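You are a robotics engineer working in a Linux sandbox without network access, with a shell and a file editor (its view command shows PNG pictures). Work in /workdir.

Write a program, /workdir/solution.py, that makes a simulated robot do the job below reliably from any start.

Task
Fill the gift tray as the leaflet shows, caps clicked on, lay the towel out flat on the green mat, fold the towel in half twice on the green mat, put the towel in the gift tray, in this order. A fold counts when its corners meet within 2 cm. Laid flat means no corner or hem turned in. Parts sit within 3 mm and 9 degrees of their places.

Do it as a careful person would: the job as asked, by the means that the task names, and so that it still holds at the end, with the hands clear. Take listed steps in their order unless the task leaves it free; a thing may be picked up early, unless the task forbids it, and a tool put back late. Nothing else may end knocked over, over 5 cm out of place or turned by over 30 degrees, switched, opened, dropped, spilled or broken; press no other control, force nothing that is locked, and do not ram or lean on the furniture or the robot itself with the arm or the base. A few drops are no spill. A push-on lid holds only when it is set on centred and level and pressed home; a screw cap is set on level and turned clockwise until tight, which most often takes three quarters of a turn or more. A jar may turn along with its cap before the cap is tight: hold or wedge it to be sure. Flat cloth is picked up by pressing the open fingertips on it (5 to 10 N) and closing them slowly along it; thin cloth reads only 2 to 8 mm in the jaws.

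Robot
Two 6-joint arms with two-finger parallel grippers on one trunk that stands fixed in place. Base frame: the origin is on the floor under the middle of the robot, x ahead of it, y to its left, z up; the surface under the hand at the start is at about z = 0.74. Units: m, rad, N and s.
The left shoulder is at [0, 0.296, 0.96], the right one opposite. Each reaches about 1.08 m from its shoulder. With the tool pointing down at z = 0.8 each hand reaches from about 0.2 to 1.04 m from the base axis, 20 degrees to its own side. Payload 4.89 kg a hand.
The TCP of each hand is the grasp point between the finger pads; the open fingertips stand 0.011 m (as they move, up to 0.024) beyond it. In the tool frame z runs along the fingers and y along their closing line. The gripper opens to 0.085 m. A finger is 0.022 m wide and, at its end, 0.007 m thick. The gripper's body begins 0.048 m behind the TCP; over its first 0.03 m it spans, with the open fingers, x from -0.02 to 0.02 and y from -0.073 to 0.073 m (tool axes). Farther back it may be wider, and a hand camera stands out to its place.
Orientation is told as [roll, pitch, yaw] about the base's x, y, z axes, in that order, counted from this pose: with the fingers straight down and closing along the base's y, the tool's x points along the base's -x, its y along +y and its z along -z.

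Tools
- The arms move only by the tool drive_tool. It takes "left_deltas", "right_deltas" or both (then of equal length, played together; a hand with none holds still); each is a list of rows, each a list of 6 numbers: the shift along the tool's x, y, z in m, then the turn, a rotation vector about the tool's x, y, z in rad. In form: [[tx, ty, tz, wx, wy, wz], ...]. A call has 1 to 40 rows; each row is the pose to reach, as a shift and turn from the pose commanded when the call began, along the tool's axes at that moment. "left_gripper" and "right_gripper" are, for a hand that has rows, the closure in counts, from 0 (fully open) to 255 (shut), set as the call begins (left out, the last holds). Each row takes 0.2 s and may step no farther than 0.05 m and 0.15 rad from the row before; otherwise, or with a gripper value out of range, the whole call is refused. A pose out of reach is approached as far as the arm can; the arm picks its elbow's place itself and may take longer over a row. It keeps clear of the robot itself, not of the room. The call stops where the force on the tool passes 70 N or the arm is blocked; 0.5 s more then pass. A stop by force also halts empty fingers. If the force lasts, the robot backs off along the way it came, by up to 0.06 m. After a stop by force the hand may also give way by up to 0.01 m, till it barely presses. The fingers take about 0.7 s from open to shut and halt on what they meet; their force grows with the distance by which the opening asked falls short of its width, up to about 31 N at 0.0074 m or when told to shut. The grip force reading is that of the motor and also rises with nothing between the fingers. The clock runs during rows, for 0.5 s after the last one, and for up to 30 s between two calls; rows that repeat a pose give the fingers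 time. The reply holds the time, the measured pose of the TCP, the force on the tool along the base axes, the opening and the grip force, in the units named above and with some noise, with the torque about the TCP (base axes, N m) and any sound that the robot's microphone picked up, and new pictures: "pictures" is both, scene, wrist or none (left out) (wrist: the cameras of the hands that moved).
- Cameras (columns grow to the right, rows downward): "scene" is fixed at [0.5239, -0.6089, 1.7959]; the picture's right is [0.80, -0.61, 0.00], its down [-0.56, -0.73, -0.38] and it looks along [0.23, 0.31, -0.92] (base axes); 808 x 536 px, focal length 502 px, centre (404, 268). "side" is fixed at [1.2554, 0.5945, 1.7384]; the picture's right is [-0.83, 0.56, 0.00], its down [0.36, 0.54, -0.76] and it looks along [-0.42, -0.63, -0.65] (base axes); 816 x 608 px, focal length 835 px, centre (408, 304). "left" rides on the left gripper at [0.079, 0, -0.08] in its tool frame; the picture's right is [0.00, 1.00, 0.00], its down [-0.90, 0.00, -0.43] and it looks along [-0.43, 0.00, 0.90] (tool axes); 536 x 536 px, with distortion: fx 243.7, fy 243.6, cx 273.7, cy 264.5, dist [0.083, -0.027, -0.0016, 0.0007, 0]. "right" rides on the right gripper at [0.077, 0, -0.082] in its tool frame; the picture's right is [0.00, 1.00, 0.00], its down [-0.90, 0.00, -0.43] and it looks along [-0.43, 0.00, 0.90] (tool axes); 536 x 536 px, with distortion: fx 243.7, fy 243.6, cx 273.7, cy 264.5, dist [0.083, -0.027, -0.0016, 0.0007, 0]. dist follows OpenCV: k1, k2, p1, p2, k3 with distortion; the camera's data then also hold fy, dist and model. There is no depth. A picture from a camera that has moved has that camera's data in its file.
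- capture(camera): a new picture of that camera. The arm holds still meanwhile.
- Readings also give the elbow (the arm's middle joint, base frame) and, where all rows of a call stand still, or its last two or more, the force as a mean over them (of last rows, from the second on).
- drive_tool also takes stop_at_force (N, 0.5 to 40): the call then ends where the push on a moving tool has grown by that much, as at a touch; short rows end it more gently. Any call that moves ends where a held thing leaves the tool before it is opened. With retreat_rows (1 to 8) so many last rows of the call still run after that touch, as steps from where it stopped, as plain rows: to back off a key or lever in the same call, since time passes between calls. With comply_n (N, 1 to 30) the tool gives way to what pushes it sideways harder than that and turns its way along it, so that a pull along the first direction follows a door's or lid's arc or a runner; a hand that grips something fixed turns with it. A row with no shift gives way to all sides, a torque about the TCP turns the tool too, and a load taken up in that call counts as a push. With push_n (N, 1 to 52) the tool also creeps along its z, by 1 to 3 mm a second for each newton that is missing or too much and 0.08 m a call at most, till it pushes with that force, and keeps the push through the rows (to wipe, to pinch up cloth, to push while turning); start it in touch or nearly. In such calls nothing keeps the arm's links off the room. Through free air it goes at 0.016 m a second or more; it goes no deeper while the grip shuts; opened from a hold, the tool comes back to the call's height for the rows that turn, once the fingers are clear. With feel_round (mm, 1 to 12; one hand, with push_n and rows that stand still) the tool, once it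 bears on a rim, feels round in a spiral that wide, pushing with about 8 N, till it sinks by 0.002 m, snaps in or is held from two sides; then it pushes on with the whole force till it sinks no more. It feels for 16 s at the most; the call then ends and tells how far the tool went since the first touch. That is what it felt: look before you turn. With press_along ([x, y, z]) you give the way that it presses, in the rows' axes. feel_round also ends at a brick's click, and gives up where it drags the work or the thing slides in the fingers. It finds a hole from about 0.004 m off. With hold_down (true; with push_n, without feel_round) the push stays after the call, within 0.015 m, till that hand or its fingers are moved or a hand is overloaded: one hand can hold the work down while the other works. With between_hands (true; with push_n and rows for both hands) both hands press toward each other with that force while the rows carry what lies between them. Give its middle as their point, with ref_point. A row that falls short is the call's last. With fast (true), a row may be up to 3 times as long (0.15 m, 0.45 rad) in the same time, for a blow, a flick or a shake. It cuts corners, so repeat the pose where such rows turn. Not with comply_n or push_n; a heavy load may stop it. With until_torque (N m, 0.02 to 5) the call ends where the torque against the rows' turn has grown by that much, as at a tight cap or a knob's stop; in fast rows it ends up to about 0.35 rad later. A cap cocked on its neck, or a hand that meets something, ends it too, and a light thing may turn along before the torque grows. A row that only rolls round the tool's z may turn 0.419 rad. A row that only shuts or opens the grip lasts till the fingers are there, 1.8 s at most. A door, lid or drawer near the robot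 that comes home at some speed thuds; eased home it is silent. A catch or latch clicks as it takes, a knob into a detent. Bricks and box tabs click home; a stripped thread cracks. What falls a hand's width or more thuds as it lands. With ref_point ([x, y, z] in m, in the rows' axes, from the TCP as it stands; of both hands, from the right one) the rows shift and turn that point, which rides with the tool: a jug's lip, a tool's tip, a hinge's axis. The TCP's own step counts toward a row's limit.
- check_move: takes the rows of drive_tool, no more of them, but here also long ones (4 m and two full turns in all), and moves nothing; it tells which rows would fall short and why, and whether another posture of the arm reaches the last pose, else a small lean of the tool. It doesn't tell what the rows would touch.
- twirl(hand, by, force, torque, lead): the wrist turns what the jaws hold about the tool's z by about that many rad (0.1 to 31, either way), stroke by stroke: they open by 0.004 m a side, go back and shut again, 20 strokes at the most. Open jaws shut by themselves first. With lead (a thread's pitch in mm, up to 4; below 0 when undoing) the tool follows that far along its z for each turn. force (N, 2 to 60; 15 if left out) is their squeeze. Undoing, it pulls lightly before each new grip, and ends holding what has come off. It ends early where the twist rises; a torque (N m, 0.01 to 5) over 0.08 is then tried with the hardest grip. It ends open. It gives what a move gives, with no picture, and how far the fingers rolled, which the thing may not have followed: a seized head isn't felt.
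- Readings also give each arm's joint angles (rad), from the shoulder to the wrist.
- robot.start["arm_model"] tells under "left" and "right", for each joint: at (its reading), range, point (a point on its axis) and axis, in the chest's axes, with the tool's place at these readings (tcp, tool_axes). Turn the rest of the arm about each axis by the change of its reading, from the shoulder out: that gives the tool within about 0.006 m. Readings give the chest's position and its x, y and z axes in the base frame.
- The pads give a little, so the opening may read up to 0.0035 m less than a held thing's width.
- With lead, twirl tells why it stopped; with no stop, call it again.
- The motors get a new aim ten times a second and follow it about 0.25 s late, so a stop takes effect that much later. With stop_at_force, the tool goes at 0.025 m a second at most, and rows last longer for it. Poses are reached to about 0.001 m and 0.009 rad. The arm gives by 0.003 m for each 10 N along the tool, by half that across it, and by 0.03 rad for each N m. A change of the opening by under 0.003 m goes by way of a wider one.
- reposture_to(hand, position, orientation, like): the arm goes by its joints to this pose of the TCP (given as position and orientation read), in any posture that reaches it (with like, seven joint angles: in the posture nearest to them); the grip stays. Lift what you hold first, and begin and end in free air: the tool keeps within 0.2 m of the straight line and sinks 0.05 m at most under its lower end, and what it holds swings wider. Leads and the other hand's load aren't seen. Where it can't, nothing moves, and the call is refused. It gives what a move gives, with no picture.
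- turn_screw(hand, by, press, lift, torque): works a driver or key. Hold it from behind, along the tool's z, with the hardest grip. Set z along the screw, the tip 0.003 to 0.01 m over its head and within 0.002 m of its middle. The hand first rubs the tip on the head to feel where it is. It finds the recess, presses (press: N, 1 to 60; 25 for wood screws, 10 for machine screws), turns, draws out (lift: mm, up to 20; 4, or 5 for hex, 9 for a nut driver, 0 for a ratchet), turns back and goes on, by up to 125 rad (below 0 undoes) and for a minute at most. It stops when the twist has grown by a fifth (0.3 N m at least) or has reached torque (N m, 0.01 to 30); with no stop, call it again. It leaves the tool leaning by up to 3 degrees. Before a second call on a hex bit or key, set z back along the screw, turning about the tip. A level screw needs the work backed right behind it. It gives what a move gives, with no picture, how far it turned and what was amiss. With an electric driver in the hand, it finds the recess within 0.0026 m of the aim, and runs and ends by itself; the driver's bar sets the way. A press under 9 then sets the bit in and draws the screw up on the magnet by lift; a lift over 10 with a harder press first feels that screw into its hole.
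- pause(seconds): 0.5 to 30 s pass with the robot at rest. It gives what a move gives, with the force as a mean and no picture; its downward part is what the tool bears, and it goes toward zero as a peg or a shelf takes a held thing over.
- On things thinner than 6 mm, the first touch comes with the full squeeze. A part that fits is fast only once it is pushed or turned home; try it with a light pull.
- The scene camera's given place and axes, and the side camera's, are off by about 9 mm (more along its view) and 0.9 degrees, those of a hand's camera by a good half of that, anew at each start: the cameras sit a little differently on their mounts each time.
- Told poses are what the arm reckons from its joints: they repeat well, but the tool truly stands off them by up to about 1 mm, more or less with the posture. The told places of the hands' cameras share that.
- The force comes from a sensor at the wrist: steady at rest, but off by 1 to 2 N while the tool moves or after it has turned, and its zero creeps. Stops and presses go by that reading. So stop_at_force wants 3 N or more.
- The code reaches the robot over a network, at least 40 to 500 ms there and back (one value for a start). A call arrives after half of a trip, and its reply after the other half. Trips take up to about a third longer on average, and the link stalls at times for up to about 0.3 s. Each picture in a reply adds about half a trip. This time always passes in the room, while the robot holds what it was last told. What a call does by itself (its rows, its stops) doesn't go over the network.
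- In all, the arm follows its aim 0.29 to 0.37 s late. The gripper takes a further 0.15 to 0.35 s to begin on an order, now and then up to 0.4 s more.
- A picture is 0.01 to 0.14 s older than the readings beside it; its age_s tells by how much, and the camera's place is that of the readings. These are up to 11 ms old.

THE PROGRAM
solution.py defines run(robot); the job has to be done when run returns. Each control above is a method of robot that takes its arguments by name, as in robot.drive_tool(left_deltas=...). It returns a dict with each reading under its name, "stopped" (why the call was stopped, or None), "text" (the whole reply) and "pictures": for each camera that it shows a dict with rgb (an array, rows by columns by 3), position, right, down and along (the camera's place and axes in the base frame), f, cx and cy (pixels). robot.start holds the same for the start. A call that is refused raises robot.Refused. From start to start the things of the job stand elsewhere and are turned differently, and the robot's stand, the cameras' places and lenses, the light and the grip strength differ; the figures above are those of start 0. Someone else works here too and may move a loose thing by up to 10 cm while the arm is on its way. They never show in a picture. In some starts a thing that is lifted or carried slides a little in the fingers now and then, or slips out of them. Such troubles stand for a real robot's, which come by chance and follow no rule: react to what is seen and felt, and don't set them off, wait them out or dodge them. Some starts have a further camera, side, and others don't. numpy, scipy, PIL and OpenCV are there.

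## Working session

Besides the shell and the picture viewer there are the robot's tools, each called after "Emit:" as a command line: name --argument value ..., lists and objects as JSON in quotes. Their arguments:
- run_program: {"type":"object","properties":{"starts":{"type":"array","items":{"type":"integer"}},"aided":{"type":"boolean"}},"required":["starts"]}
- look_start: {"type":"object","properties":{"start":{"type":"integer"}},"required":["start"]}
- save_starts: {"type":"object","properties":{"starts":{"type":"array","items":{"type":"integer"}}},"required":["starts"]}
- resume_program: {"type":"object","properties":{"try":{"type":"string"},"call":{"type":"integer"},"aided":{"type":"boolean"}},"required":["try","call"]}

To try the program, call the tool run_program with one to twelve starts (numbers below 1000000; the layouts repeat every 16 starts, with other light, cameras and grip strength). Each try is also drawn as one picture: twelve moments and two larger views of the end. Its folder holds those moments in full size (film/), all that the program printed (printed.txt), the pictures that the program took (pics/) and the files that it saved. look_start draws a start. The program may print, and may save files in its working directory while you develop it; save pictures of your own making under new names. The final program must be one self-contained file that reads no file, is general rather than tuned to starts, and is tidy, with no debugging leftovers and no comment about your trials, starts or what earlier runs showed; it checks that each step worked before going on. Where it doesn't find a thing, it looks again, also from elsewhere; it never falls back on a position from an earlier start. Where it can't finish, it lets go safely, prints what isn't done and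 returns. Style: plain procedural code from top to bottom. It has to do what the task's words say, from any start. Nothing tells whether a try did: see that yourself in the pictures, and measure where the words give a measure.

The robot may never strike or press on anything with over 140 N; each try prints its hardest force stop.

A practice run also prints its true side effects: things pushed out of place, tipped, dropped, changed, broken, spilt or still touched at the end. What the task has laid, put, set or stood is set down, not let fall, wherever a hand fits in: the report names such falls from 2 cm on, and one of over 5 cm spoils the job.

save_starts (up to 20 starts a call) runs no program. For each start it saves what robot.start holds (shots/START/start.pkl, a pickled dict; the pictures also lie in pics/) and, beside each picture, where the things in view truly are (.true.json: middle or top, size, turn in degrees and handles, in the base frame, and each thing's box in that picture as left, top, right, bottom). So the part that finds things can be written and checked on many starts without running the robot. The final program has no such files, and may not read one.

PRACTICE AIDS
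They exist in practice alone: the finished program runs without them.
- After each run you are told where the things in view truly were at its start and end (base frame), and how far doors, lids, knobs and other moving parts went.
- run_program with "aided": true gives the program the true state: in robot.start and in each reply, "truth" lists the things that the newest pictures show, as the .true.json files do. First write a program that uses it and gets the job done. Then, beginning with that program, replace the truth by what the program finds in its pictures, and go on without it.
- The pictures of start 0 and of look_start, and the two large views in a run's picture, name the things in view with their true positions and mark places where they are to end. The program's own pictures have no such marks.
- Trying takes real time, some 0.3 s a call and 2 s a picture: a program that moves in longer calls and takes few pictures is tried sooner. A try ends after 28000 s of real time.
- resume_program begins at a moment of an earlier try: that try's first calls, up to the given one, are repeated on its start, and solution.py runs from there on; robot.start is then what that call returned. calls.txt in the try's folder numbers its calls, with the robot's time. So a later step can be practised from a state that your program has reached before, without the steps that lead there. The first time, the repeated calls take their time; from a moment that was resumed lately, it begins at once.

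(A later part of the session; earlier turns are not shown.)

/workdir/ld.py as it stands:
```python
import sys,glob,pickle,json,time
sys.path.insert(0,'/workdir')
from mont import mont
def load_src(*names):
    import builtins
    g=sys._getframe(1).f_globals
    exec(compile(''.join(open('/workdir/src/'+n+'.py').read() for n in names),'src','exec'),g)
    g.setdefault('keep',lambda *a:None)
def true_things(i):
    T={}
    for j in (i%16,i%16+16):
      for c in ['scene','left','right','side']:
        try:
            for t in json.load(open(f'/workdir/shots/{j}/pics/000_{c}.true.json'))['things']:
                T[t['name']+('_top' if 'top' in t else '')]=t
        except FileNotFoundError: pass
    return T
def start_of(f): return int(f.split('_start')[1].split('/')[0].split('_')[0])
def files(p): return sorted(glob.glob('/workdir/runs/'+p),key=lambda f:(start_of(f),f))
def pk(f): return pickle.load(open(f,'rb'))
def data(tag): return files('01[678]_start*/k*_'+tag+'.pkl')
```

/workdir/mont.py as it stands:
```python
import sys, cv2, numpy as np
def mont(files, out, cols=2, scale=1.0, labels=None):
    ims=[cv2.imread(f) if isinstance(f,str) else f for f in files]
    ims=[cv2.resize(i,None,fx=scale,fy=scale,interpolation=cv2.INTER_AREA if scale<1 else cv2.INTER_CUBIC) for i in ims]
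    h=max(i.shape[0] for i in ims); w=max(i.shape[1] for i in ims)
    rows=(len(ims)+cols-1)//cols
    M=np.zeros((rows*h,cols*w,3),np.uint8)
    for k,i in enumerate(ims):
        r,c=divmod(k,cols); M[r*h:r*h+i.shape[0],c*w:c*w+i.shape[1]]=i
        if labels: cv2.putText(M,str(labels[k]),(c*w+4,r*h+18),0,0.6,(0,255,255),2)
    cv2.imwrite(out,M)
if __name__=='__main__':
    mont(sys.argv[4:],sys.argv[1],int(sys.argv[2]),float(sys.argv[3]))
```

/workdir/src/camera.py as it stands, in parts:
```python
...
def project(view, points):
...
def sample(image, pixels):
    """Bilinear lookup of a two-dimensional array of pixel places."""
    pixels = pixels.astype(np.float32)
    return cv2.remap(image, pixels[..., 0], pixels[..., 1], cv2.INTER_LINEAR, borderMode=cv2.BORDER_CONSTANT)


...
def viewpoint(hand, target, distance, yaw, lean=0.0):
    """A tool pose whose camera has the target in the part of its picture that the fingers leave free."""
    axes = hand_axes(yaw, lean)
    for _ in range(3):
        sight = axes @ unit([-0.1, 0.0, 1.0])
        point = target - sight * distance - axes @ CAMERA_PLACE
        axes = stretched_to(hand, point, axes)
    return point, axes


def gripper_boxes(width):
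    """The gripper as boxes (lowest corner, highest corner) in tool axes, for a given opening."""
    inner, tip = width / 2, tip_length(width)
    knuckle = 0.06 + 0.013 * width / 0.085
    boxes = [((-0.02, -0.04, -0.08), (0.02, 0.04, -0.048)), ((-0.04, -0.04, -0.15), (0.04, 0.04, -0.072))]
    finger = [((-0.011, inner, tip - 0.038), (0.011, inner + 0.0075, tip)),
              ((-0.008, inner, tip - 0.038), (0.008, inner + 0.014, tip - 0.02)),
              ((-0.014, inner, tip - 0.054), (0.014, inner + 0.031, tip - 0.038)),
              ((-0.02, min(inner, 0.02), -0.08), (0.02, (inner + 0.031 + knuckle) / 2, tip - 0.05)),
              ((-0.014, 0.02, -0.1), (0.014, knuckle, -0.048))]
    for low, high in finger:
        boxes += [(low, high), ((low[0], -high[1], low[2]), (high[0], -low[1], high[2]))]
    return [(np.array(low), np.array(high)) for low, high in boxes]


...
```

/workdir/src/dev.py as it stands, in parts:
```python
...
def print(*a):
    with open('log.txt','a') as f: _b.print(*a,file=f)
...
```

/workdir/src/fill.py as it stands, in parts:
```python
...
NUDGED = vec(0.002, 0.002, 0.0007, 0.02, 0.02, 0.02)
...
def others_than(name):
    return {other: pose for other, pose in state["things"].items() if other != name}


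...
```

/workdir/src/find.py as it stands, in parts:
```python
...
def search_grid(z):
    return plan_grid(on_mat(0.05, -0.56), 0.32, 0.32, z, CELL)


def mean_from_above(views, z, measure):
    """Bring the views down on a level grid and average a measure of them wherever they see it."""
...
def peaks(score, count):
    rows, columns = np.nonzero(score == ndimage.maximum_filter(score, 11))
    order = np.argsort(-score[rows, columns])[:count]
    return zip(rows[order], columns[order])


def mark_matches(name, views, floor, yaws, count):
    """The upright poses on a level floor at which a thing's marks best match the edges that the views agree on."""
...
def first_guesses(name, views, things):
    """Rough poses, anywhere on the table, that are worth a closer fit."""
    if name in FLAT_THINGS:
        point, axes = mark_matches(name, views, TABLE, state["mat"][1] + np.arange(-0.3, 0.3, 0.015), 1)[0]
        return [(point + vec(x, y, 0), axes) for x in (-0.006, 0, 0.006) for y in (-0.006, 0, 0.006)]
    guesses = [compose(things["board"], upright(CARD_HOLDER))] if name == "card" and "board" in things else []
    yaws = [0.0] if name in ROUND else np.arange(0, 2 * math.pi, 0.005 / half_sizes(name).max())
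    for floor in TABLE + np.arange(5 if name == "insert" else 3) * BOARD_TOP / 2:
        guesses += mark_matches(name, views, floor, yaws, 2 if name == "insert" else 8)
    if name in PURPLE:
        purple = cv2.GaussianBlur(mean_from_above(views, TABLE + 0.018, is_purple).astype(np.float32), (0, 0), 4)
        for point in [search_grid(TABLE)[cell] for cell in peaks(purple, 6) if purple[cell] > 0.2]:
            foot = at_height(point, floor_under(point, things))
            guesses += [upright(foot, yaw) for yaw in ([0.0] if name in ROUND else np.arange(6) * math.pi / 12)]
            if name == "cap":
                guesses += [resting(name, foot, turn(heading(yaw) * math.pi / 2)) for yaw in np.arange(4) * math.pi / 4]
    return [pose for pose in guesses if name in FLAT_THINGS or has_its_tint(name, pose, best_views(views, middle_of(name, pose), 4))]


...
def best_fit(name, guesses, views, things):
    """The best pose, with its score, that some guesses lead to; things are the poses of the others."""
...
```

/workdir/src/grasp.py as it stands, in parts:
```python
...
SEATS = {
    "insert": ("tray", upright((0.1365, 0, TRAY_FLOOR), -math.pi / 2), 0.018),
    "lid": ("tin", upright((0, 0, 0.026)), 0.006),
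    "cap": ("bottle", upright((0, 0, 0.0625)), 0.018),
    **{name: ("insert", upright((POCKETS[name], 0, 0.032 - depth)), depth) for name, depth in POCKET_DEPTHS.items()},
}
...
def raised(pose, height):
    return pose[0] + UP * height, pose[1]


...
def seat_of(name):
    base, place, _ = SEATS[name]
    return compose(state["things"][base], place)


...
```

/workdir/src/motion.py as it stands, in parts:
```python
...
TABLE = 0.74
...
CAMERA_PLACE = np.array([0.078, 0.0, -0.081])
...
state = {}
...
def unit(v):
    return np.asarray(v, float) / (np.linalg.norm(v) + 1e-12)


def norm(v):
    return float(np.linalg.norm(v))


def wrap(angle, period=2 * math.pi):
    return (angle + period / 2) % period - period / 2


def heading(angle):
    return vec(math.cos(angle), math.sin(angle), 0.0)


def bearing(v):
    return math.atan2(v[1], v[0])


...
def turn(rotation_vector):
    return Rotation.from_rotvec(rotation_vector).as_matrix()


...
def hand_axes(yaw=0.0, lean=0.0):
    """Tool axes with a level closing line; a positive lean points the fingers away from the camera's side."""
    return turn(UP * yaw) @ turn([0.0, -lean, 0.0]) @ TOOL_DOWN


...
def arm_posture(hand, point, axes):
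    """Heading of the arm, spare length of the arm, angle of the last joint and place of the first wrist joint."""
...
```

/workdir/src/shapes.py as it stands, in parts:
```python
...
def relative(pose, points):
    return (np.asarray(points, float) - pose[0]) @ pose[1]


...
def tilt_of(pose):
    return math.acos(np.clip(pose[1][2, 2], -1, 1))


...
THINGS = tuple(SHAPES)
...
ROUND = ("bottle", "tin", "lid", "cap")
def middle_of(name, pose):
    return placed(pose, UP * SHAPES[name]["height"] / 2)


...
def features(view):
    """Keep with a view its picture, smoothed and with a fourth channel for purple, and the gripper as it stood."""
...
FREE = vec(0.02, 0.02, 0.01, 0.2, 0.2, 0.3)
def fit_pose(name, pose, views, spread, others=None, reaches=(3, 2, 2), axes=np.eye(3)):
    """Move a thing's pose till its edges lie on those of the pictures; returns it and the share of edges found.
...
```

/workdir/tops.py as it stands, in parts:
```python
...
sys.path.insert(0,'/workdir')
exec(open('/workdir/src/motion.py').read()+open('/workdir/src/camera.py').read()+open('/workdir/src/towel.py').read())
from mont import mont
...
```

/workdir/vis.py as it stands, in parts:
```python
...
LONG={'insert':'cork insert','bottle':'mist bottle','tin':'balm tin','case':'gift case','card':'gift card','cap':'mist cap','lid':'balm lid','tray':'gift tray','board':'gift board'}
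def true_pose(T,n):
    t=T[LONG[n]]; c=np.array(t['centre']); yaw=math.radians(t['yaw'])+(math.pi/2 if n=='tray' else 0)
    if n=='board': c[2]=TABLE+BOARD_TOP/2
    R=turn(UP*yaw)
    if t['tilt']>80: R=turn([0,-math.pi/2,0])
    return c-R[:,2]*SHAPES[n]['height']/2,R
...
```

```bash
cd /workdir; python - <<'E'
import re
p='src/camera.py'; s=open(p).read()
a=s.index('    axes = hand_axes(yaw, lean)\n    for _ in range(3):'); b=s.index('def gripper_boxes')
s=s[:a]+'''    across = heading(arm_posture(hand, target, hand_axes())[0] + math.pi / 2)
    for tilt in np.arange(0.0, 0.7, 0.03):
        axes = turn(-across * tilt) @ hand_axes(yaw, lean)
        point = target - axes @ (unit([-0.1, 0.0, 1.0]) * distance + CAMERA_PLACE)
        if arm_posture(hand, point, axes)[1] > 0.025:
            break
    return point, axes


'''+s[b:]
open(p,'w').write(s)
p='src/find.py'; s=open(p).read()
s=s.replace('''        point, axes = mark_matches(name, views, TABLE, state["mat"][1] + np.arange(-0.3, 0.3, 0.015), 1)[0]
''','''        matches = mark_matches(name, views, TABLE, state["mat"][1] + np.arange(-0.3, 0.3, 0.015), 40)
        point, axes = next((p for p in matches if "tray" not in things or abs(relative(things["tray"], p[0])[1]) > 0.17), matches[0])
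''')
open(p,'w').write(s)
E
cat > t5.py <<'E'
import os; os.environ['OMP_NUM_THREADS']='1'; os.environ['OPENBLAS_NUM_THREADS']='1'
from vis import *
cv2.setNumThreads(1)
k=int(sys.argv[1]); ims=[]
for f in (files('050_start*/k001_survey.pkl')+files('020_start*/k001_survey.pkl')+files('01[678]_start*/k*_survey.pkl'))[k::2]:
    vs,mat,mount,T=pk(f)[:4]; state['mat']=mat
    things={}; t0=time.time(); line=''
    for n in THINGS:
        p,s=best_fit(n,first_guesses(n,vs,things),vs,things)
        sc=[round(x[1],2) for x in state['dev_fits']]
        if s<=0.3: line+=f' {n} NONE{sc}'; continue
        things[n]=p
        if LONG[n] not in T: continue
        p0=true_pose(T,n); e=norm(middle_of(n,p)-middle_of(n,p0))*1000
        ey=0 if n in ROUND else math.degrees(wrap(bearing(p[1][:,0])-bearing(p0[1][:,0]),math.pi if n in('card','board') else math.pi/2 if n=='case' else 2*math.pi))
        et=math.degrees(tilt_of(p))-T[LONG[n]]['tilt']
        bad=e>3.5 or abs(ey)>3 or abs(et)>3
        if bad or s<0.42: line+=f' {n} {max(sc)}'+(f'!(e{e:.1f} y{ey:.0f} t{et:.0f} {sc})' if bad else '')
    print(f.split('/')[-2],f'{time.time()-t0:.0f}s',line,flush=True)
E
(timeout 500 python t5.py 0 > o0.txt 2>&1 & timeout 500 python t5.py 1 > o1.txt 2>&1; wait); cat o0.txt o1.txt
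```

```text
050_start0 11s 
050_start3 13s 
050_start6 10s 
050_start8 10s 
050_start12 12s 
020_start0 12s 
020_start2 11s  card 0.72!(e8.8 y1 t4 [0.72, 0.63, 0.63])
020_start5 12s  card 0.69!(e8.4 y0 t4 [0.64, 0.59, 0.69])
020_start10 11s 
020_start13 11s 
020_start24 12s  board 0.43!(e3.8 y-1 t0 [0.43, 0.39, 0.43])
017_start0 11s 
017_start2 12s 
016_start4 11s 
017_start6 12s  board 0.42
017_start24 10s  board 0.4
017_start26 11s  card 0.72!(e10.8 y-1 t13 [0.71, 0.71, 0.72])
017_start28 11s 
018_start30 10s 
050_start1 11s  board 0.4
050_start4 10s 
050_start7 13s  card 0.51!(e360.8 y1 t21 [0.39, 0.39, 0.51])
050_start10 13s 
050_start13 10s  card 0.65!(e9.2 y-1 t20 [0.59, 0.65, 0.64])
020_start1 12s  board 0.41 card 0.61!(e53.0 y-0 t0 [0.61, 0.59, 0.59])
020_start4 11s  tin 0.6!(e1.8 y0 t5 [0.6, 0.6, 0.6])
020_start9 11s  card 0.72!(e5.9 y0 t1 [0.66, 0.66, 0.72])
020_start11 12s  card 0.65!(e6.2 y0 t4 [0.64, 0.65, 0.47])
020_start14 12s 
020_start31 12s  card 0.57!(e10.8 y1 t6 [0.57, 0.46, 0.52])
017_start1 10s 
017_start3 12s 
017_start5 12s 
017_start7 11s 
017_start25 12s 
017_start27 10s 
018_start29 11s 
018_start31 10s  tin NONE[0.3, 0.19, 0.18]
```

```bash
cd /workdir; cat > t31.py <<'E'
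from vis import *
ims=[]
for f in [files(f'050_start{s}/k*_locate_card.pkl')[i] for s,i in ((0,0),(0,1),(4,0),(4,1),(8,0),(10,0),(1,1),(7,-1)) if files(f'050_start{s}/k*_locate_card.pkl')[i:] ]:
    vs,T,things=pk(f); t=T['gift card']; print(f[-35:],t['centre'],t['tilt'],t['yaw'])
    for v in vs[:2]:
        c=project(v,np.array(t['centre'])).round().astype(int); im=np.pad(v['rgb'],((80,80),(80,80),(0,0)))[c[1]+10:c[1]+150,c[0]+10:c[0]+150]
        ims.append(cv2.resize(im[...,::-1],(280,280),interpolation=cv2.INTER_CUBIC))
while len(ims)%4: ims.append(ims[0]*0)
cv2.imwrite('v/card.png',np.vstack([np.hstack(ims[i:i+4]) for i in range(0,len(ims),4)]))
E
python t31.py
```

```text
uns/050_start0/k038_locate_card.pkl [0.654, -0.639, 0.777] 0 -176.0
uns/050_start0/k045_locate_card.pkl [0.823, -0.316, 0.759] 66 -90.0
uns/050_start4/k053_locate_card.pkl [0.684, -0.635, 0.777] 8 -180.0
uns/050_start4/k058_locate_card.pkl [0.746, -0.578, 0.752] 90 -165.0
uns/050_start8/k109_locate_card.pkl [0.634, -0.685, 0.777] 8 -180.0
ns/050_start10/k083_locate_card.pkl [0.691, -0.642, 0.777] 8 -177.0
```

View /workdir/v/card.png

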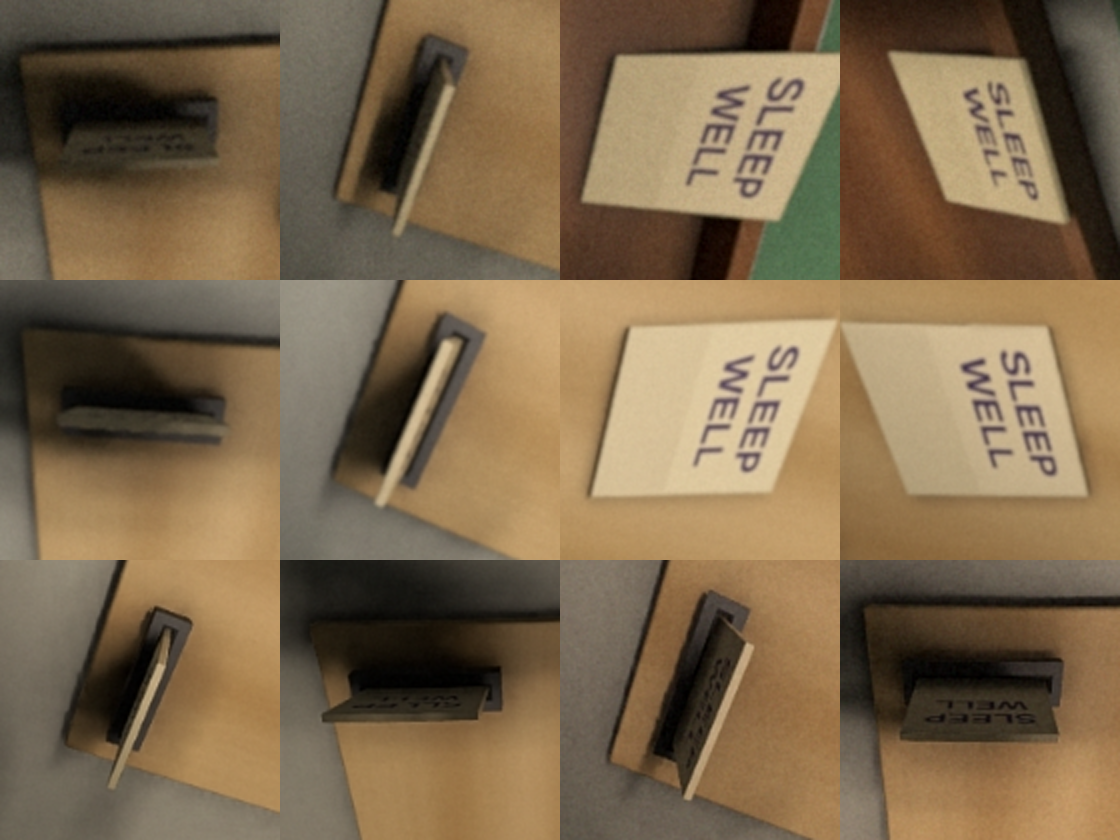

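```bash
cd /workdir; cat > t32.py <<'E'
import os; os.environ['OMP_NUM_THREADS']='1'; os.environ['OPENBLAS_NUM_THREADS']='1'
from ld import *
load_src('motion','camera','shapes','find','grasp','fill')
from vis import LONG
cv2.setNumThreads(1)
k=int(sys.argv[1])
for f in files('050_start*/k*_placed_*.pkl')[k::2]:
    vs,T,things=pk(f); name=f.split('_')[-1][:-4]; state['things']=things
    try: seat=seat_of(name)
    except KeyError: continue
    others=others_than(name); t=T[LONG[name]]
    d=(np.array(t['centre'])-middle_of(name,seat))*1000
    if norm(d)>25: continue
    sunk, score = fit_pose(name, seat, vs, NUDGED, others, (4, 3, 2, 2))
    fits = [fit_pose(name, raised(seat, SEATS[name][2] * share), vs, FREE, others, (5, 3, 2, 2)) for share in (0.5, 1.0)]
    high, hs = max(fits, key=lambda fit: fit[1])
    g=lambda p:((middle_of(name,p)-middle_of(name,seat))*1000).round(0).astype(int).tolist()+[round(math.degrees(tilt_of(p)))]
    print(name,start_of(f),f.split('/')[-1][:4],'true',d.round(0).astype(int).tolist(),t['tilt'],'sunk %.2f'%score,g(sunk),'high %.2f'%hs,g(high))
E
(python t32.py 0 > o0.txt 2>&1 & python t32.py 1 > o1.txt 2>&1; wait); sort o0.txt o1.txt | sed 's/, / /g'
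```

```text
bottle 1 k031 true [1 0 2] 0 sunk 0.71 [1 0 0 0] high 0.71 [1 0 0 0]
bottle 10 k040 true [-1 0 2] 0 sunk 0.60 [0 0 1 1] high 0.26 [0 0 9 1]
bottle 4 k029 true [1 -1 1] 0 sunk 0.57 [0 0 0 0] high 0.23 [0 0 11 1]
bottle 6 k038 true [1 1 3] 0 sunk 0.69 [1 0 1 0] high 0.30 [0 0 5 2]
cap 1 k044 true [0 -1 3] 0 sunk 0.62 [0 -1 1 0] high 0.59 [0 -1 1 1]
cap 10 k082 true [-2 0 1] 0 sunk 0.70 [-1 0 1 0] high 0.27 [1 1 19 5]
cap 4 k052 true [0 -1 1] 0 sunk 0.71 [-1 0 0 1] high 0.74 [0 0 0 2]
cap 6 k056 true [-1 -1 2] 0 sunk 0.72 [0 -1 0 0] high 0.73 [0 -1 0 0]
card 1 k047 true [8 0 9] 51 sunk 0.55 [0 0 0 1] high 0.56 [6 -1 7 16]
case 0 k103 true [0 0 1] 180 sunk 0.49 [0 -1 -1 2] high 0.50 [-1 -1 0 7]
case 1 k077 true [0 0 2] 0 sunk 0.68 [0 0 1 1] high 0.67 [0 0 2 4]
case 6 k078 true [-2 1 2] 0 sunk 0.57 [-1 1 1 1] high 0.59 [-2 0 2 4]
insert 0 k013 true [-1 1 2] 0 sunk 0.76 [-1 0 0 2] high 0.76 [-1 0 0 2]
insert 1 k013 true [1 0 2] 0 sunk 0.86 [0 -1 0 1] high 0.86 [0 -1 0 1]
insert 10 k017 true [2 -2 1] 0 sunk 0.67 [2 -2 0 0] high 0.30 [0 0 5 4]
insert 10 k021 true [1 -1 1] 0 sunk 0.64 [2 -1 0 1] high 0.37 [-1 0 5 4]
insert 12 k005 true [0 0 1] 0 sunk 0.75 [0 -1 0 1] high 0.55 [0 0 2 1]
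insert 13 k013 true [1 0 1] 0 sunk 0.73 [0 0 0 1] high 0.73 [0 0 0 1]
insert 4 k012 true [0 0 1] 0 sunk 0.63 [-1 0 0 0] high 0.20 [5 -1 7 13]
insert 6 k004 true [-19 0 11] 21 sunk 0.18 [1 0 1 1] high 0.23 [0 0 7 2]
insert 6 k013 true [-1 1 2] 0 sunk 0.80 [0 0 0 1] high 0.53 [-1 1 2 3]
insert 7 k004 true [-15 -2 8] 18 sunk 0.23 [-2 0 -1 3] high 0.23 [1 -1 9 4]
insert 7 k016 true [4 0 0] 0 sunk 0.42 [2 -1 0 1] high 0.55 [3 0 2 1]
insert 7 k021 true [4 0 0] 0 sunk 0.43 [1 0 0 1] high 0.56 [3 1 2 1]
insert 7 k027 true [8 2 9] 6 sunk 0.18 [0 2 0 1] high 0.22 [0 1 18 2]
insert 7 k033 true [7 -1 7] 14 sunk 0.18 [1 0 0 3] high 0.30 [-1 -2 8 9]
insert 8 k013 true [0 2 1] 0 sunk 0.82 [1 1 0 1] high 0.82 [1 1 0 1]
lid 1 k040 true [2 0 1] 0 sunk 0.67 [1 0 -1 1] high 0.69 [2 0 -2 5]
lid 10 k058 true [12 -13 -2] 44 sunk 0.23 [1 0 0 1] high 0.33 [0 -1 2 3]
lid 10 k070 true [0 -1 1] 0 sunk 0.76 [1 -1 1 1] high 0.76 [1 -1 1 1]
lid 13 k045 true [1 0 1] 0 sunk 0.66 [0 0 -1 3] high 0.72 [1 0 -1 12]
lid 13 k049 true [2 0 1] 0 sunk 0.64 [1 0 -1 3] high 0.68 [2 0 -1 8]
lid 13 k050 true [1 0 1] 0 sunk 0.66 [1 0 -1 3] high 0.73 [2 0 -2 10]
lid 13 k055 true [9 8 5] 32 sunk 0.21 [-2 1 0 2] high 0.25 [-1 0 -3 18]
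lid 6 k047 true [0 -1 2] 0 sunk 0.68 [1 -1 0 2] high 0.69 [1 -1 -1 6]
tin 0 k016 true [2 1 8] 36 sunk 0.19 [0 1 0 1] high 0.37 [7 0 8 35]
tin 0 k023 true [2 1 8] 36 sunk 0.18 [0 1 1 2] high 0.31 [6 -1 9 32]
tin 0 k027 true [1 2 7] 126 sunk 0.21 [1 -1 0 1] high 0.34 [1 2 2 17]
tin 0 k029 true [0 2 7] 126 sunk 0.20 [1 0 0 1] high 0.34 [0 2 2 18]
tin 0 k031 true [0 3 7] 126 sunk 0.21 [1 -1 0 1] high 0.35 [1 2 1 15]
tin 1 k022 true [0 -1 2] 0 sunk 0.61 [0 -1 1 1] high 0.61 [-1 -1 2 1]
tin 10 k036 true [-1 0 1] 0 sunk 0.61 [0 0 0 1] high 0.41 [2 0 2 9]
tin 13 k030 true [1 -1 1] 0 sunk 0.71 [0 0 0 1] high 0.72 [0 0 0 2]
tin 6 k017 true [-1 1 2] 0 sunk 0.71 [0 0 1 1] high 0.71 [0 0 1 1]
tin 8 k022 true [0 2 1] 0 sunk 0.68 [0 0 1 1] high 0.51 [-1 0 7 5]
```

```bash
cd /workdir; sed -n '31,100p' runs/050_start7/log.txt | grep -v "fallen\|spots" | sed 's/real=[0-9]* //; s/stop= //' | cut -c1-190
```

```text
   locate insert true [0.907, -0.446, 0.77] y -91.0 t 18 err [-1.1  0.  -0.2] yaw -91.0 tilt 18.3 0.57
   stopover [0. 0. 1.]
   plan 3.4 0.055 take [-0.12  0.   -0.99] leave [ 0.  0. -1.]
   hover insert true [0.907, -0.446, 0.77] y -91.0 t 18 err [-1.1  0.  -0.2] yaw -91.0 tilt 18.3 0.61
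[at insert] t=241.9 | r [0.9077, -0.4468, 0.7793] o=0.0712 F=[0.2, -0.3, 0.7] {'hardest press of base, trunk or arm so far': '67 N', 'stops so far': 1} hardest press of base, trunk or arm so
[shut] t=244.5 | r [0.9076, -0.4466, 0.781] o=0.0552 F=[0.8, 0.5, 4.5] {'hardest press of base, trunk or arm so far': '67 N', 'stops so far': 1} hardest press of base, trunk or arm so far: 6
   expected insert true [0.907, -0.446, 0.773] y -91.0 t 6 err [-0.8 -0.5 -3.4] yaw -91.2 tilt 18.3
   in hand insert true [0.907, -0.446, 0.773] y -91.0 t 6 err [-2.1  0.8 -4.5] yaw -90.8 tilt 17.4 0.34
[carried] t=251.1 | r [0.7454, -0.444, 0.7824] o=0.0552 F=[1.2, 3.3, -0.6] {'hardest press of base, trunk or arm so far': '67 N', 'stops so far': 1} hardest press of base, trunk or arm so fa
[set down] t=253.2 stop=stopped in row 7 (right hand): the force on the tool changed by as much as was asked; the  | r [0.7457, -0.4441, 0.7707] o=0.0548 F=[-0.6, 1.0, 0.3] {'hardest press o
   seat tray true [0.784, -0.445, 0.752] y -90.0 t 0 err [ 0.3  0.8 -0.2] yaw -0.1 tilt 0.0 0.86
   in place? insert true [0.745, -0.443, 0.762] y 0.0 t 0 err [173.7  -1.6  -1.9] yaw -90.2 tilt 0.6 0.23 0.21 [-2.1 -0.3 -1.6]
   locate insert true [0.745, -0.443, 0.762] y 0.0 t 0 err [-0.2 -0.3 -0.4] yaw -0.4 tilt 0.0 0.72
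   plan 0.5 0.055 take [-0. -0. -1.] leave [-0.  0. -1.]
   hover insert true [0.745, -0.443, 0.762] y 0.0 t 0 err [-0.2 -0.3 -0.4] yaw -0.4 tilt 0.0 0.6
[at insert] t=283.9 | r [0.7446, -0.4433, 0.7858] o=0.0712 F=[0.1, -0.8, 1.4] {'hardest press of base, trunk or arm so far': '67 N', 'stops so far': 1} hardest press of base, trunk or arm so
[shut] t=286.6 | r [0.7446, -0.4432, 0.786] o=0.0548 F=[-0.7, -0.2, 0.5] {'hardest press of base, trunk or arm so far': '67 N', 'stops so far': 1} hardest press of base, trunk or arm so far:
   expected insert true [0.745, -0.443, 0.762] y 0.0 t 0 err [-0.4 -0.2  0.1] yaw -0.1 tilt 0.1
   in hand insert true [0.745, -0.443, 0.762] y 0.0 t 0 err [-0.5  0.  -0.3] yaw -0.3 tilt 1.0 0.49
[carried] t=294.5 | r [0.9205, -0.443, 0.8115] o=0.0548 F=[-0.2, -4.8, -0.1] {'hardest press of base, trunk or arm so far': '67 N', 'stops so far': 1} hardest press of base, trunk or arm so 
   expected insert true [0.92, -0.443, 0.788] y -90.0 t 0 err [ 0.5  0.  -0.4] yaw -89.6 tilt 0.2
   in hand insert true [0.92, -0.443, 0.788] y -90.0 t 0 err [-0.2  0.1 -0.8] yaw -89.8 tilt 0.8 0.5
   slid [-0.1 -0.8 -0. ] turned [-0.1  0.   0. ]
[down 0.0088] t=298.2 stop=stopped in row 8 (right hand): the force on the tool changed by as much as was asked; the  | r [0.9209, -0.4439, 0.7945] o=0.0548 F=[0.7, 0.7, 1.2] {'hardest press
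[down 0.0088] t=300.6 | r [0.9208, -0.4436, 0.7945] o=0.0548 F=[1.3, -0.2, 6.5] {'hardest press of base, trunk or arm so far': '67 N', 'stops so far': 1} hardest press of base, trunk or arm 
[down -0.0000] t=306.6 stop=stopped in row 8 (right hand): it sank and bears again, or is held from two sides; the com | r [0.9233, -0.4446, 0.7857] o=0.0548 F=[0.8, 0.1, 0.6] {'the right to
   seat tray true [0.786, -0.444, 0.752] y -90.0 t 0 err [-3.5  0.3 -0.3] yaw -0.4 tilt 0.0 0.81
   in place? insert true [0.923, -0.445, 0.762] y -90.0 t 0 err [-0.6  0.2  1.9] yaw -90.0 tilt 1.5 0.55 0.55 [ 3.4 -0.   2.2]
   locate insert true [0.923, -0.445, 0.762] y -90.0 t 0 err [-0.1 -0.4  0. ] yaw -90.4 tilt 0.0 0.78
   plan 1.0 0.055 take [ 0.  0. -1.] leave [-0.  0. -1.]
   hover insert true [0.923, -0.445, 0.762] y -90.0 t 0 err [-0.1 -0.4  0. ] yaw -90.4 tilt 0.0 0.67
[at insert] t=337.7 | r [0.923, -0.4454, 0.7854] o=0.0712 F=[1.0, 0.0, 0.0] {'hardest press of base, trunk or arm so far': '67 N', 'stops so far': 1} hardest press of base, trunk or arm so f
[shut] t=339.8 | r [0.923, -0.4453, 0.7857] o=0.0552 F=[0.9, 0.5, 0.5] {'hardest press of base, trunk or arm so far': '67 N', 'stops so far': 1} hardest press of base, trunk or arm so far: 6
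   expected insert true [0.923, -0.445, 0.762] y -90.0 t 0 err [-0.  -0.3 -0.2] yaw -90.7 tilt 0.1
   in hand insert true [0.923, -0.445, 0.762] y -90.0 t 0 err [-0.1 -0.2 -0.4] yaw -90.5 tilt 0.9 0.52
[carried] t=342.8 | r [0.919, -0.4456, 0.8119] o=0.0552 F=[0.5, -0.1, -0.4] {'hardest press of base, trunk or arm so far': '67 N', 'stops so far': 1} hardest press of base, trunk or arm so f
   expected insert true [0.919, -0.445, 0.788] y -90.0 t 0 err [-0.  -0.6 -0. ] yaw -90.7 tilt 0.1
   in hand insert true [0.919, -0.445, 0.788] y -90.0 t 0 err [-0.2 -0.6 -0.4] yaw -90.5 tilt 1.0 0.53
   slid [-0.1  0.   0.2] turned [-0.1 -0.1 -0. ]
[down 0.0119] t=346.4 stop=stopped in row 7 (right hand): the force on the tool changed by as much as was asked; the  | r [0.9195, -0.4455, 0.7976] o=0.0552 F=[-0.7, 0.0, 1.2] {'hardest pres
[down 0.0117] t=348.8 | r [0.9197, -0.4456, 0.7974] o=0.0552 F=[-1.1, -0.1, 7.2] {'hardest press of base, trunk or arm so far': '67 N', 'stops so far': 1} hardest press of base, trunk or arm
[down 0.0111] t=365.7 | r [0.9223, -0.4469, 0.7968] o=0.0552 F=[0.7, 2.6, 7.6] {'the right tool went since the first touch': [0.0029, -0.0013, -0.0009], 'hardest press of base, trunk or arm 
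   expected insert true [0.919, -0.446, 0.785] y -90.0 t 1 err [ 0.   0.1 -0.6] yaw -90.1 tilt 0.4
   in hand insert true [0.919, -0.446, 0.785] y -90.0 t 1 err [-0.4  0.1 -0.6] yaw -90.1 tilt 0.7 0.52
   slid [-0.1 -0.3 -0.2] turned [ 0.5 -0.1  0.2]
[down 0.0111] t=370.7 stop=stopped in row 6 (right hand): the force on the tool changed by as much as was asked; the  | r [0.9188, -0.4457, 0.7968] o=0.0548 F=[0.0, -0.1, 0.2] {'hardest pres
[down 0.0110] t=373.1 | r [0.919, -0.4457, 0.7967] o=0.0548 F=[-1.1, -0.4, 7.2] {'hardest press of base, trunk or arm so far': '67 N', 'stops so far': 1} hardest press of base, trunk or arm 
[down -0.0006] t=386.8 stop=stopped in row 8 (right hand): it sank and bears again, or is held from two sides; the com | r [0.9237, -0.4472, 0.7851] o=0.0552 F=[-0.3, 0.1, -0.1] {'the right 
   seat tray true [0.787, -0.447, 0.752] y -91.0 t 0 err [-3.5  1.1 -0.2] yaw -0.6 tilt 0.0 0.68
   in place? insert true [0.924, -0.447, 0.762] y -90.0 t 0 err [-1.2  0.4  2.2] yaw -89.8 tilt 1.5 0.56 0.56 [2.8 0.8 2.5]
   locate insert true [0.924, -0.447, 0.762] y -90.0 t 0 err [-0.5 -0.2  0. ] yaw -90.3 tilt 0.0 0.75
   plan 1.0 0.055 take [ 0.  0. -1.] leave [-0.  0. -1.]
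   hover insert true [0.924, -0.447, 0.762] y -90.0 t 0 err [-0.5 -0.2  0. ] yaw -90.3 tilt 0.0 0.65
[at insert] t=418.3 | r [0.9236, -0.4471, 0.7854] o=0.0712 F=[-0.9, -0.2, 1.0] {'hardest press of base, trunk or arm so far': '67 N', 'stops so far': 1} hardest press of base, trunk or arm s
[shut] t=420.6 | r [0.9235, -0.447, 0.7855] o=0.0548 F=[-0.2, -0.5, 1.0] {'hardest press of base, trunk or arm so far': '67 N', 'stops so far': 1} hardest press of base, trunk or arm so far:
   expected insert true [0.923, -0.447, 0.762] y -90.0 t 0 err [ 0.7 -0.  -0.4] yaw -90.3 tilt 0.4
   in hand insert true [0.923, -0.447, 0.762] y -90.0 t 0 err [ 0.2 -0.2 -0.4] yaw -90.3 tilt 1.0 0.51
[carried] t=423.7 | r [0.9199, -0.4473, 0.8112] o=0.0548 F=[-0.4, -1.1, 0.5] {'hardest press of base, trunk or arm so far': '67 N', 'stops so far': 1} hardest press of base, trunk or arm so 
   expected insert true [0.92, -0.447, 0.788] y -91.0 t 0 err [ 0.  -0.3 -0.7] yaw -90.8 tilt 0.3
   in hand insert true [0.92, -0.447, 0.788] y -91.0 t 0 err [-0.5 -0.5 -0.8] yaw -90.8 tilt 1.0 0.52
   slid [-0.1 -0.1  0.1] turned [ 0.1 -0.1  0. ]
[down 0.0117] t=427.2 stop=stopped in row 7 (right hand): the force on the tool changed by as much as was asked; the  | r [0.9199, -0.4473, 0.7974] o=0.0548 F=[-0.4, 0.0, -0.1] {'hardest pre
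[down 0.0116] t=429.6 | r [0.9202, -0.4473, 0.7973] o=0.0548 F=[-0.9, 0.1, 6.8] {'hardest press of base, trunk or arm so far': '67 N', 'stops so far': 1} hardest press of base, trunk or arm 
[down 0.0109] t=446.6 | r [0.92, -0.4496, 0.7966] o=0.0548 F=[1.6, 1.2, 6.8] {'the right tool went since the first touch': [-0.0001, -0.0023, -0.0006], 'hardest press of base, trunk or arm s
   expected insert true [0.92, -0.448, 0.786] y -92.0 t 1 err [-0.2  0.5 -0.9] yaw -91.6 tilt 0.0
   in hand insert true [0.92, -0.448, 0.786] y -92.0 t 1 err [-0.5  0.2 -0.8] yaw -91.7 tilt 1.3 0.5
   slid [-0.1  0.1  0. ] turned [ 0.7 -0.   0.1]
[down 0.0109] t=451.6 stop=stopped in row 7 (right hand): the force on the tool changed by as much as was asked; the  | r [0.9194, -0.4473, 0.7966] o=0.0548 F=[-0.3, 0.7, 0.9] {'hardest pres
[down 0.0108] t=454.0 | r [0.9196, -0.4474, 0.7965] o=0.0548 F=[-2.0, 0.8, 6.2] {'hardest press of base, trunk or arm so far': '67 N', 'stops so far': 1} hardest press of base, trunk or arm 
```

```bash
cd /workdir; cat > t33.py <<'E'
import os; os.environ['OMP_NUM_THREADS']='1'; os.environ['OPENBLAS_NUM_THREADS']='1'
from ld import *
load_src('motion','camera','shapes','find','grasp','fill')
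from vis import LONG
cv2.setNumThreads(1)
k=int(sys.argv[1])
for f in files('050_start*/k*_change_*.pkl')[k::2]:
    before,after,T,things,mat=pk(f); name=f.split('_')[-1][:-4]; state['things']=things; state['mat']=mat
    views=[]
    for old, new in zip(before, after):
        ratio = cv2.GaussianBlur(np.log((features(new)["smooth"][..., :3] + 20) / (features(old)["smooth"][..., :3] + 20)), (0, 0), 1.2)
        views.append(dict(new, change=np.minimum(np.abs(ratio - np.median(ratio, axis=(0, 1))).max(axis=2) / 0.2, 1.0) ** 2))
    change = mean_from_above(views, TABLE + 0.018, lambda view, pixels: sample(np.float32(view["change"]), pixels))
    change = cv2.GaussianBlur(np.float32(change), (0, 0), 7)
    t=np.array(T[LONG[name]]['centre']); left=middle_of(name,things[name])
    print(name,start_of(f),f.split('/')[-1][:4],'moved %.0f'%(norm(t-left)*1000),' '.join('%.2f%s'%(change[c],'T%.0f'%(1000*norm((search_grid(TABLE)[c]-t)[:2])) if norm((search_grid(TABLE)[c]-t)[:2])<(0.1 if name=='insert' else 0.04) else 'L' if norm((search_grid(TABLE)[c]-left)[:2])<(0.1 if name=='insert' else 0.04) else '') for c in peaks(change,5)))
E
(python t33.py 0 > o0.txt 2>&1 & python t33.py 1 > o1.txt 2>&1; wait); sort o0.txt o1.txt
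```

```text
bottle 1 k026 moved 275 0.59L 0.59T3 0.36 0.33 0.28
bottle 12 k012 moved 95 0.63L 0.57T5 0.47 0.33 0.25
bottle 12 k021 moved 19 0.57 0.52T20 0.30 0.21 0.20
bottle 12 k047 moved 12 0.79 0.72 0.72 0.72 0.48
bottle 6 k021 moved 410 0.58L 0.37 0.36 0.36T8 0.28
bottle 6 k030 moved 5 0.67T8 0.52 0.50 0.46 0.38
bottle 8 k026 moved 342 0.66L 0.42 0.41T25 0.26 0.20
bottle 8 k035 moved 28 0.57T20 0.41 0.40 0.35 0.27
bottle 8 k046 moved 13 0.77 0.77 0.76 0.73 0.73
cap 10 k074 moved 44 0.51T2 0.48L 0.44 0.39 0.38
cap 4 k044 moved 311 0.63 0.55T1 0.32 0.22 0.22
cap 6 k051 moved 331 0.52L 0.27T2 0.24 0.17 0.16
cap 8 k104 moved 101 0.61 0.57 0.54T5 0.51L 0.50
card 0 k041 moved 110 0.57 0.56 0.45T17 0.35 0.27L
card 0 k048 moved 104 0.34 0.30 0.29 0.25 0.20
card 0 k059 moved 101 0.38 0.34 0.31 0.29L 0.26
card 0 k072 moved 104 0.19 0.17L 0.15 0.14 0.13
card 10 k091 moved 148 0.59T1 0.47 0.39L 0.28 0.26
card 10 k099 moved 174 0.74T6 0.60 0.58L 0.52 0.33
card 13 k062 moved 306 0.63T4 0.40 0.35 0.33 0.32
card 4 k056 moved 87 0.65T2 0.34 0.31 0.29 0.28
card 4 k077 moved 3 0.36 0.35 0.32 0.26 0.22
card 6 k060 moved 369 0.41T10 0.34L 0.24 0.20 0.20
case 0 k086 moved 233 0.61L 0.58T3 0.24 0.16 0.15
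case 0 k095 moved 1 0.59 0.54T2 0.40 0.39 0.37
case 1 k051 moved 34 0.65T36 0.34 0.28 0.24 0.23
case 1 k061 moved 180 0.59T2 0.49L 0.26 0.19 0.18
case 10 k113 moved 287 0.65L 0.60T5 0.29 0.29 0.29
case 4 k089 moved 280 0.64L 0.63T2 0.37 0.27 0.26
case 6 k073 moved 184 0.61L 0.60T4 0.27 0.24 0.22
insert 0 k005 moved 109 0.80L 0.74T66 0.63T42 0.56T79 0.53T70
insert 1 k005 moved 79 0.80L 0.66T73 0.58T60 0.54T18 0.30
insert 10 k010 moved 305 0.80L 0.80L 0.75T55 0.72T26 0.25
insert 13 k005 moved 221 0.80L 0.77T41 0.77T73 0.62L 0.41
insert 4 k005 moved 350 0.80L 0.80L 0.75T43 0.74T33 0.37
insert 6 k005 moved 247 0.78T54 0.75T42 0.59L 0.53L 0.53L
insert 7 k005 moved 231 0.78T59 0.76L 0.75T35 0.60L 0.58L
insert 8 k005 moved 127 0.79T43 0.69L 0.69L 0.54T84 0.44L
lid 1 k035 moved 148 0.56T5 0.55L 0.36 0.25 0.25
lid 10 k044 moved 75 0.61T2 0.56L 0.43 0.31 0.28
lid 10 k050 moved 3 0.61 0.43 0.42 0.37T8 0.33
lid 10 k060 moved 22 0.77 0.75 0.69T20 0.65 0.62
lid 13 k037 moved 116 0.58L 0.58T4 0.19 0.18 0.17
lid 4 k033 moved 132 0.64T3 0.57L 0.23 0.21 0.18
lid 6 k042 moved 292 0.58L 0.57T6 0.41 0.38 0.35
lid 8 k059 moved 295 0.57L 0.42T10 0.34 0.32 0.32
tin 0 k017 moved 5 0.66T14 0.53 0.20 0.20 0.14
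tin 1 k017 moved 77 0.63T1 0.62 0.54 0.35 0.34L
tin 10 k025 moved 222 0.65 0.63 0.62T5 0.53L 0.35
tin 13 k017 moved 284 0.66T7 0.49 0.32 0.29 0.25
tin 4 k016 moved 265 0.65T1 0.49L 0.40 0.39 0.38
tin 8 k017 moved 163 0.63T3 0.51 0.45 0.39 0.31
```

```bash
cd /workdir; python - <<'E'
s=open('t33.py').read()
a=s.index("        ratio ="); b=s.index("    change = mean_from")
s=s[:a]+'''        first, second = (cv2.GaussianBlur(np.log(features(v)["smooth"][..., :3] + 20), (0, 0), 1.0) for v in (old, new))
        second -= np.median(second - first, axis=(0, 1))
        near = np.ones((5, 5))
        beyond = np.maximum(second - cv2.dilate(first, near), cv2.erode(first, near) - second).max(axis=2)
        views.append(dict(new, change=np.clip(beyond / 0.2, 0, 1)))
        if len(sys.argv)>2: print(((new['place']-old['place'])*1000).round(1))
'''+s[b:]
s=s.replace("(0, 0), 7)","(0, 0), 5)")
open('t33.py','w').write(s)
E
(python t33.py 0 > o0.txt 2>&1 & python t33.py 1 > o1.txt 2>&1; wait); sort o0.txt o1.txt | grep -v insert
```

```text
bottle 1 k026 moved 275 0.72T4 0.60L 0.12 0.08 0.06
bottle 12 k012 moved 95 0.67L 0.53T24 0.24 0.03 0.03
bottle 12 k021 moved 19 0.65T26 0.50 0.08 0.07 0.04
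bottle 12 k047 moved 12 0.77 0.72 0.72 0.71 0.70
bottle 6 k021 moved 410 0.58L 0.39T22 0.08 0.04 0.04
bottle 6 k030 moved 5 0.76T7 0.27 0.27 0.25 0.20
bottle 8 k026 moved 342 0.63L 0.50T30 0.10 0.09 0.06
bottle 8 k035 moved 28 0.70T24 0.38 0.29 0.16 0.14
bottle 8 k046 moved 13 0.76 0.73 0.73 0.72 0.68
cap 10 k074 moved 44 0.65T2 0.58L 0.05 0.05 0.05
cap 4 k044 moved 311 0.68T4 0.60 0.02 0.02 0.02
cap 6 k051 moved 331 0.58L 0.34T6 0.03 0.03 0.02
cap 8 k104 moved 101 0.69T5 0.58L 0.30 0.22 0.21
card 0 k041 moved 110 0.72 0.67 0.55T21 0.33 0.10
card 0 k048 moved 104 0.11 0.05 0.03 0.03 0.03
card 0 k059 moved 101 0.07 0.07 0.05 0.05 0.05
card 0 k072 moved 104 0.07 0.06 0.05 0.05 0.04
card 10 k091 moved 148 0.66T7 0.33L 0.06 0.06 0.04
card 10 k099 moved 174 0.73T9 0.62 0.61L 0.59 0.58L
card 13 k062 moved 306 0.75T4 0.11 0.10L 0.05 0.05
card 4 k056 moved 87 0.76T3 0.29L 0.08 0.06 0.04
card 4 k077 moved 3 0.09 0.05 0.04T21 0.03T35 0.02
card 6 k060 moved 369 0.49T14 0.32L 0.03 0.02 0.02
case 0 k086 moved 233 0.66T4 0.48L 0.05 0.03 0.03
case 0 k095 moved 1 0.70T2 0.58 0.25 0.19 0.18
case 1 k051 moved 34 0.59L 0.12 0.08 0.05 0.04
case 1 k061 moved 180 0.72T3 0.43L 0.09 0.08 0.06
case 10 k113 moved 287 0.74T3 0.67L 0.04 0.03 0.03
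case 4 k089 moved 280 0.74T2 0.67L 0.03 0.02 0.02
case 6 k073 moved 184 0.75T4 0.65L 0.10 0.10 0.04
lid 1 k035 moved 148 0.72T5 0.56L 0.08 0.05 0.04
lid 10 k044 moved 75 0.66L 0.63T5 0.06 0.05 0.04
lid 10 k050 moved 3 0.56 0.52T10 0.17 0.16 0.16
lid 10 k060 moved 22 0.59T22 0.57 0.53 0.50 0.46
lid 13 k037 moved 116 0.73T4 0.63L 0.02 0.01 0.01
lid 4 k033 moved 132 0.70T6 0.64L 0.06 0.03 0.02
lid 6 k042 moved 292 0.73T5 0.67L 0.06 0.04 0.03
lid 8 k059 moved 295 0.67L 0.55T16 0.03 0.03 0.03
tin 0 k017 moved 5 0.60T5 0.49 0.03 0.02 0.02
tin 1 k017 moved 77 0.75T2 0.50 0.08 0.08 0.05
tin 10 k025 moved 222 0.77 0.66T10 0.64 0.44L 0.05
tin 13 k017 moved 284 0.73T2 0.07 0.02 0.02 0.02
tin 4 k016 moved 265 0.76T4 0.46L 0.08 0.05 0.05
tin 8 k017 moved 163 0.73T5 0.42 0.11 0.07 0.07
```

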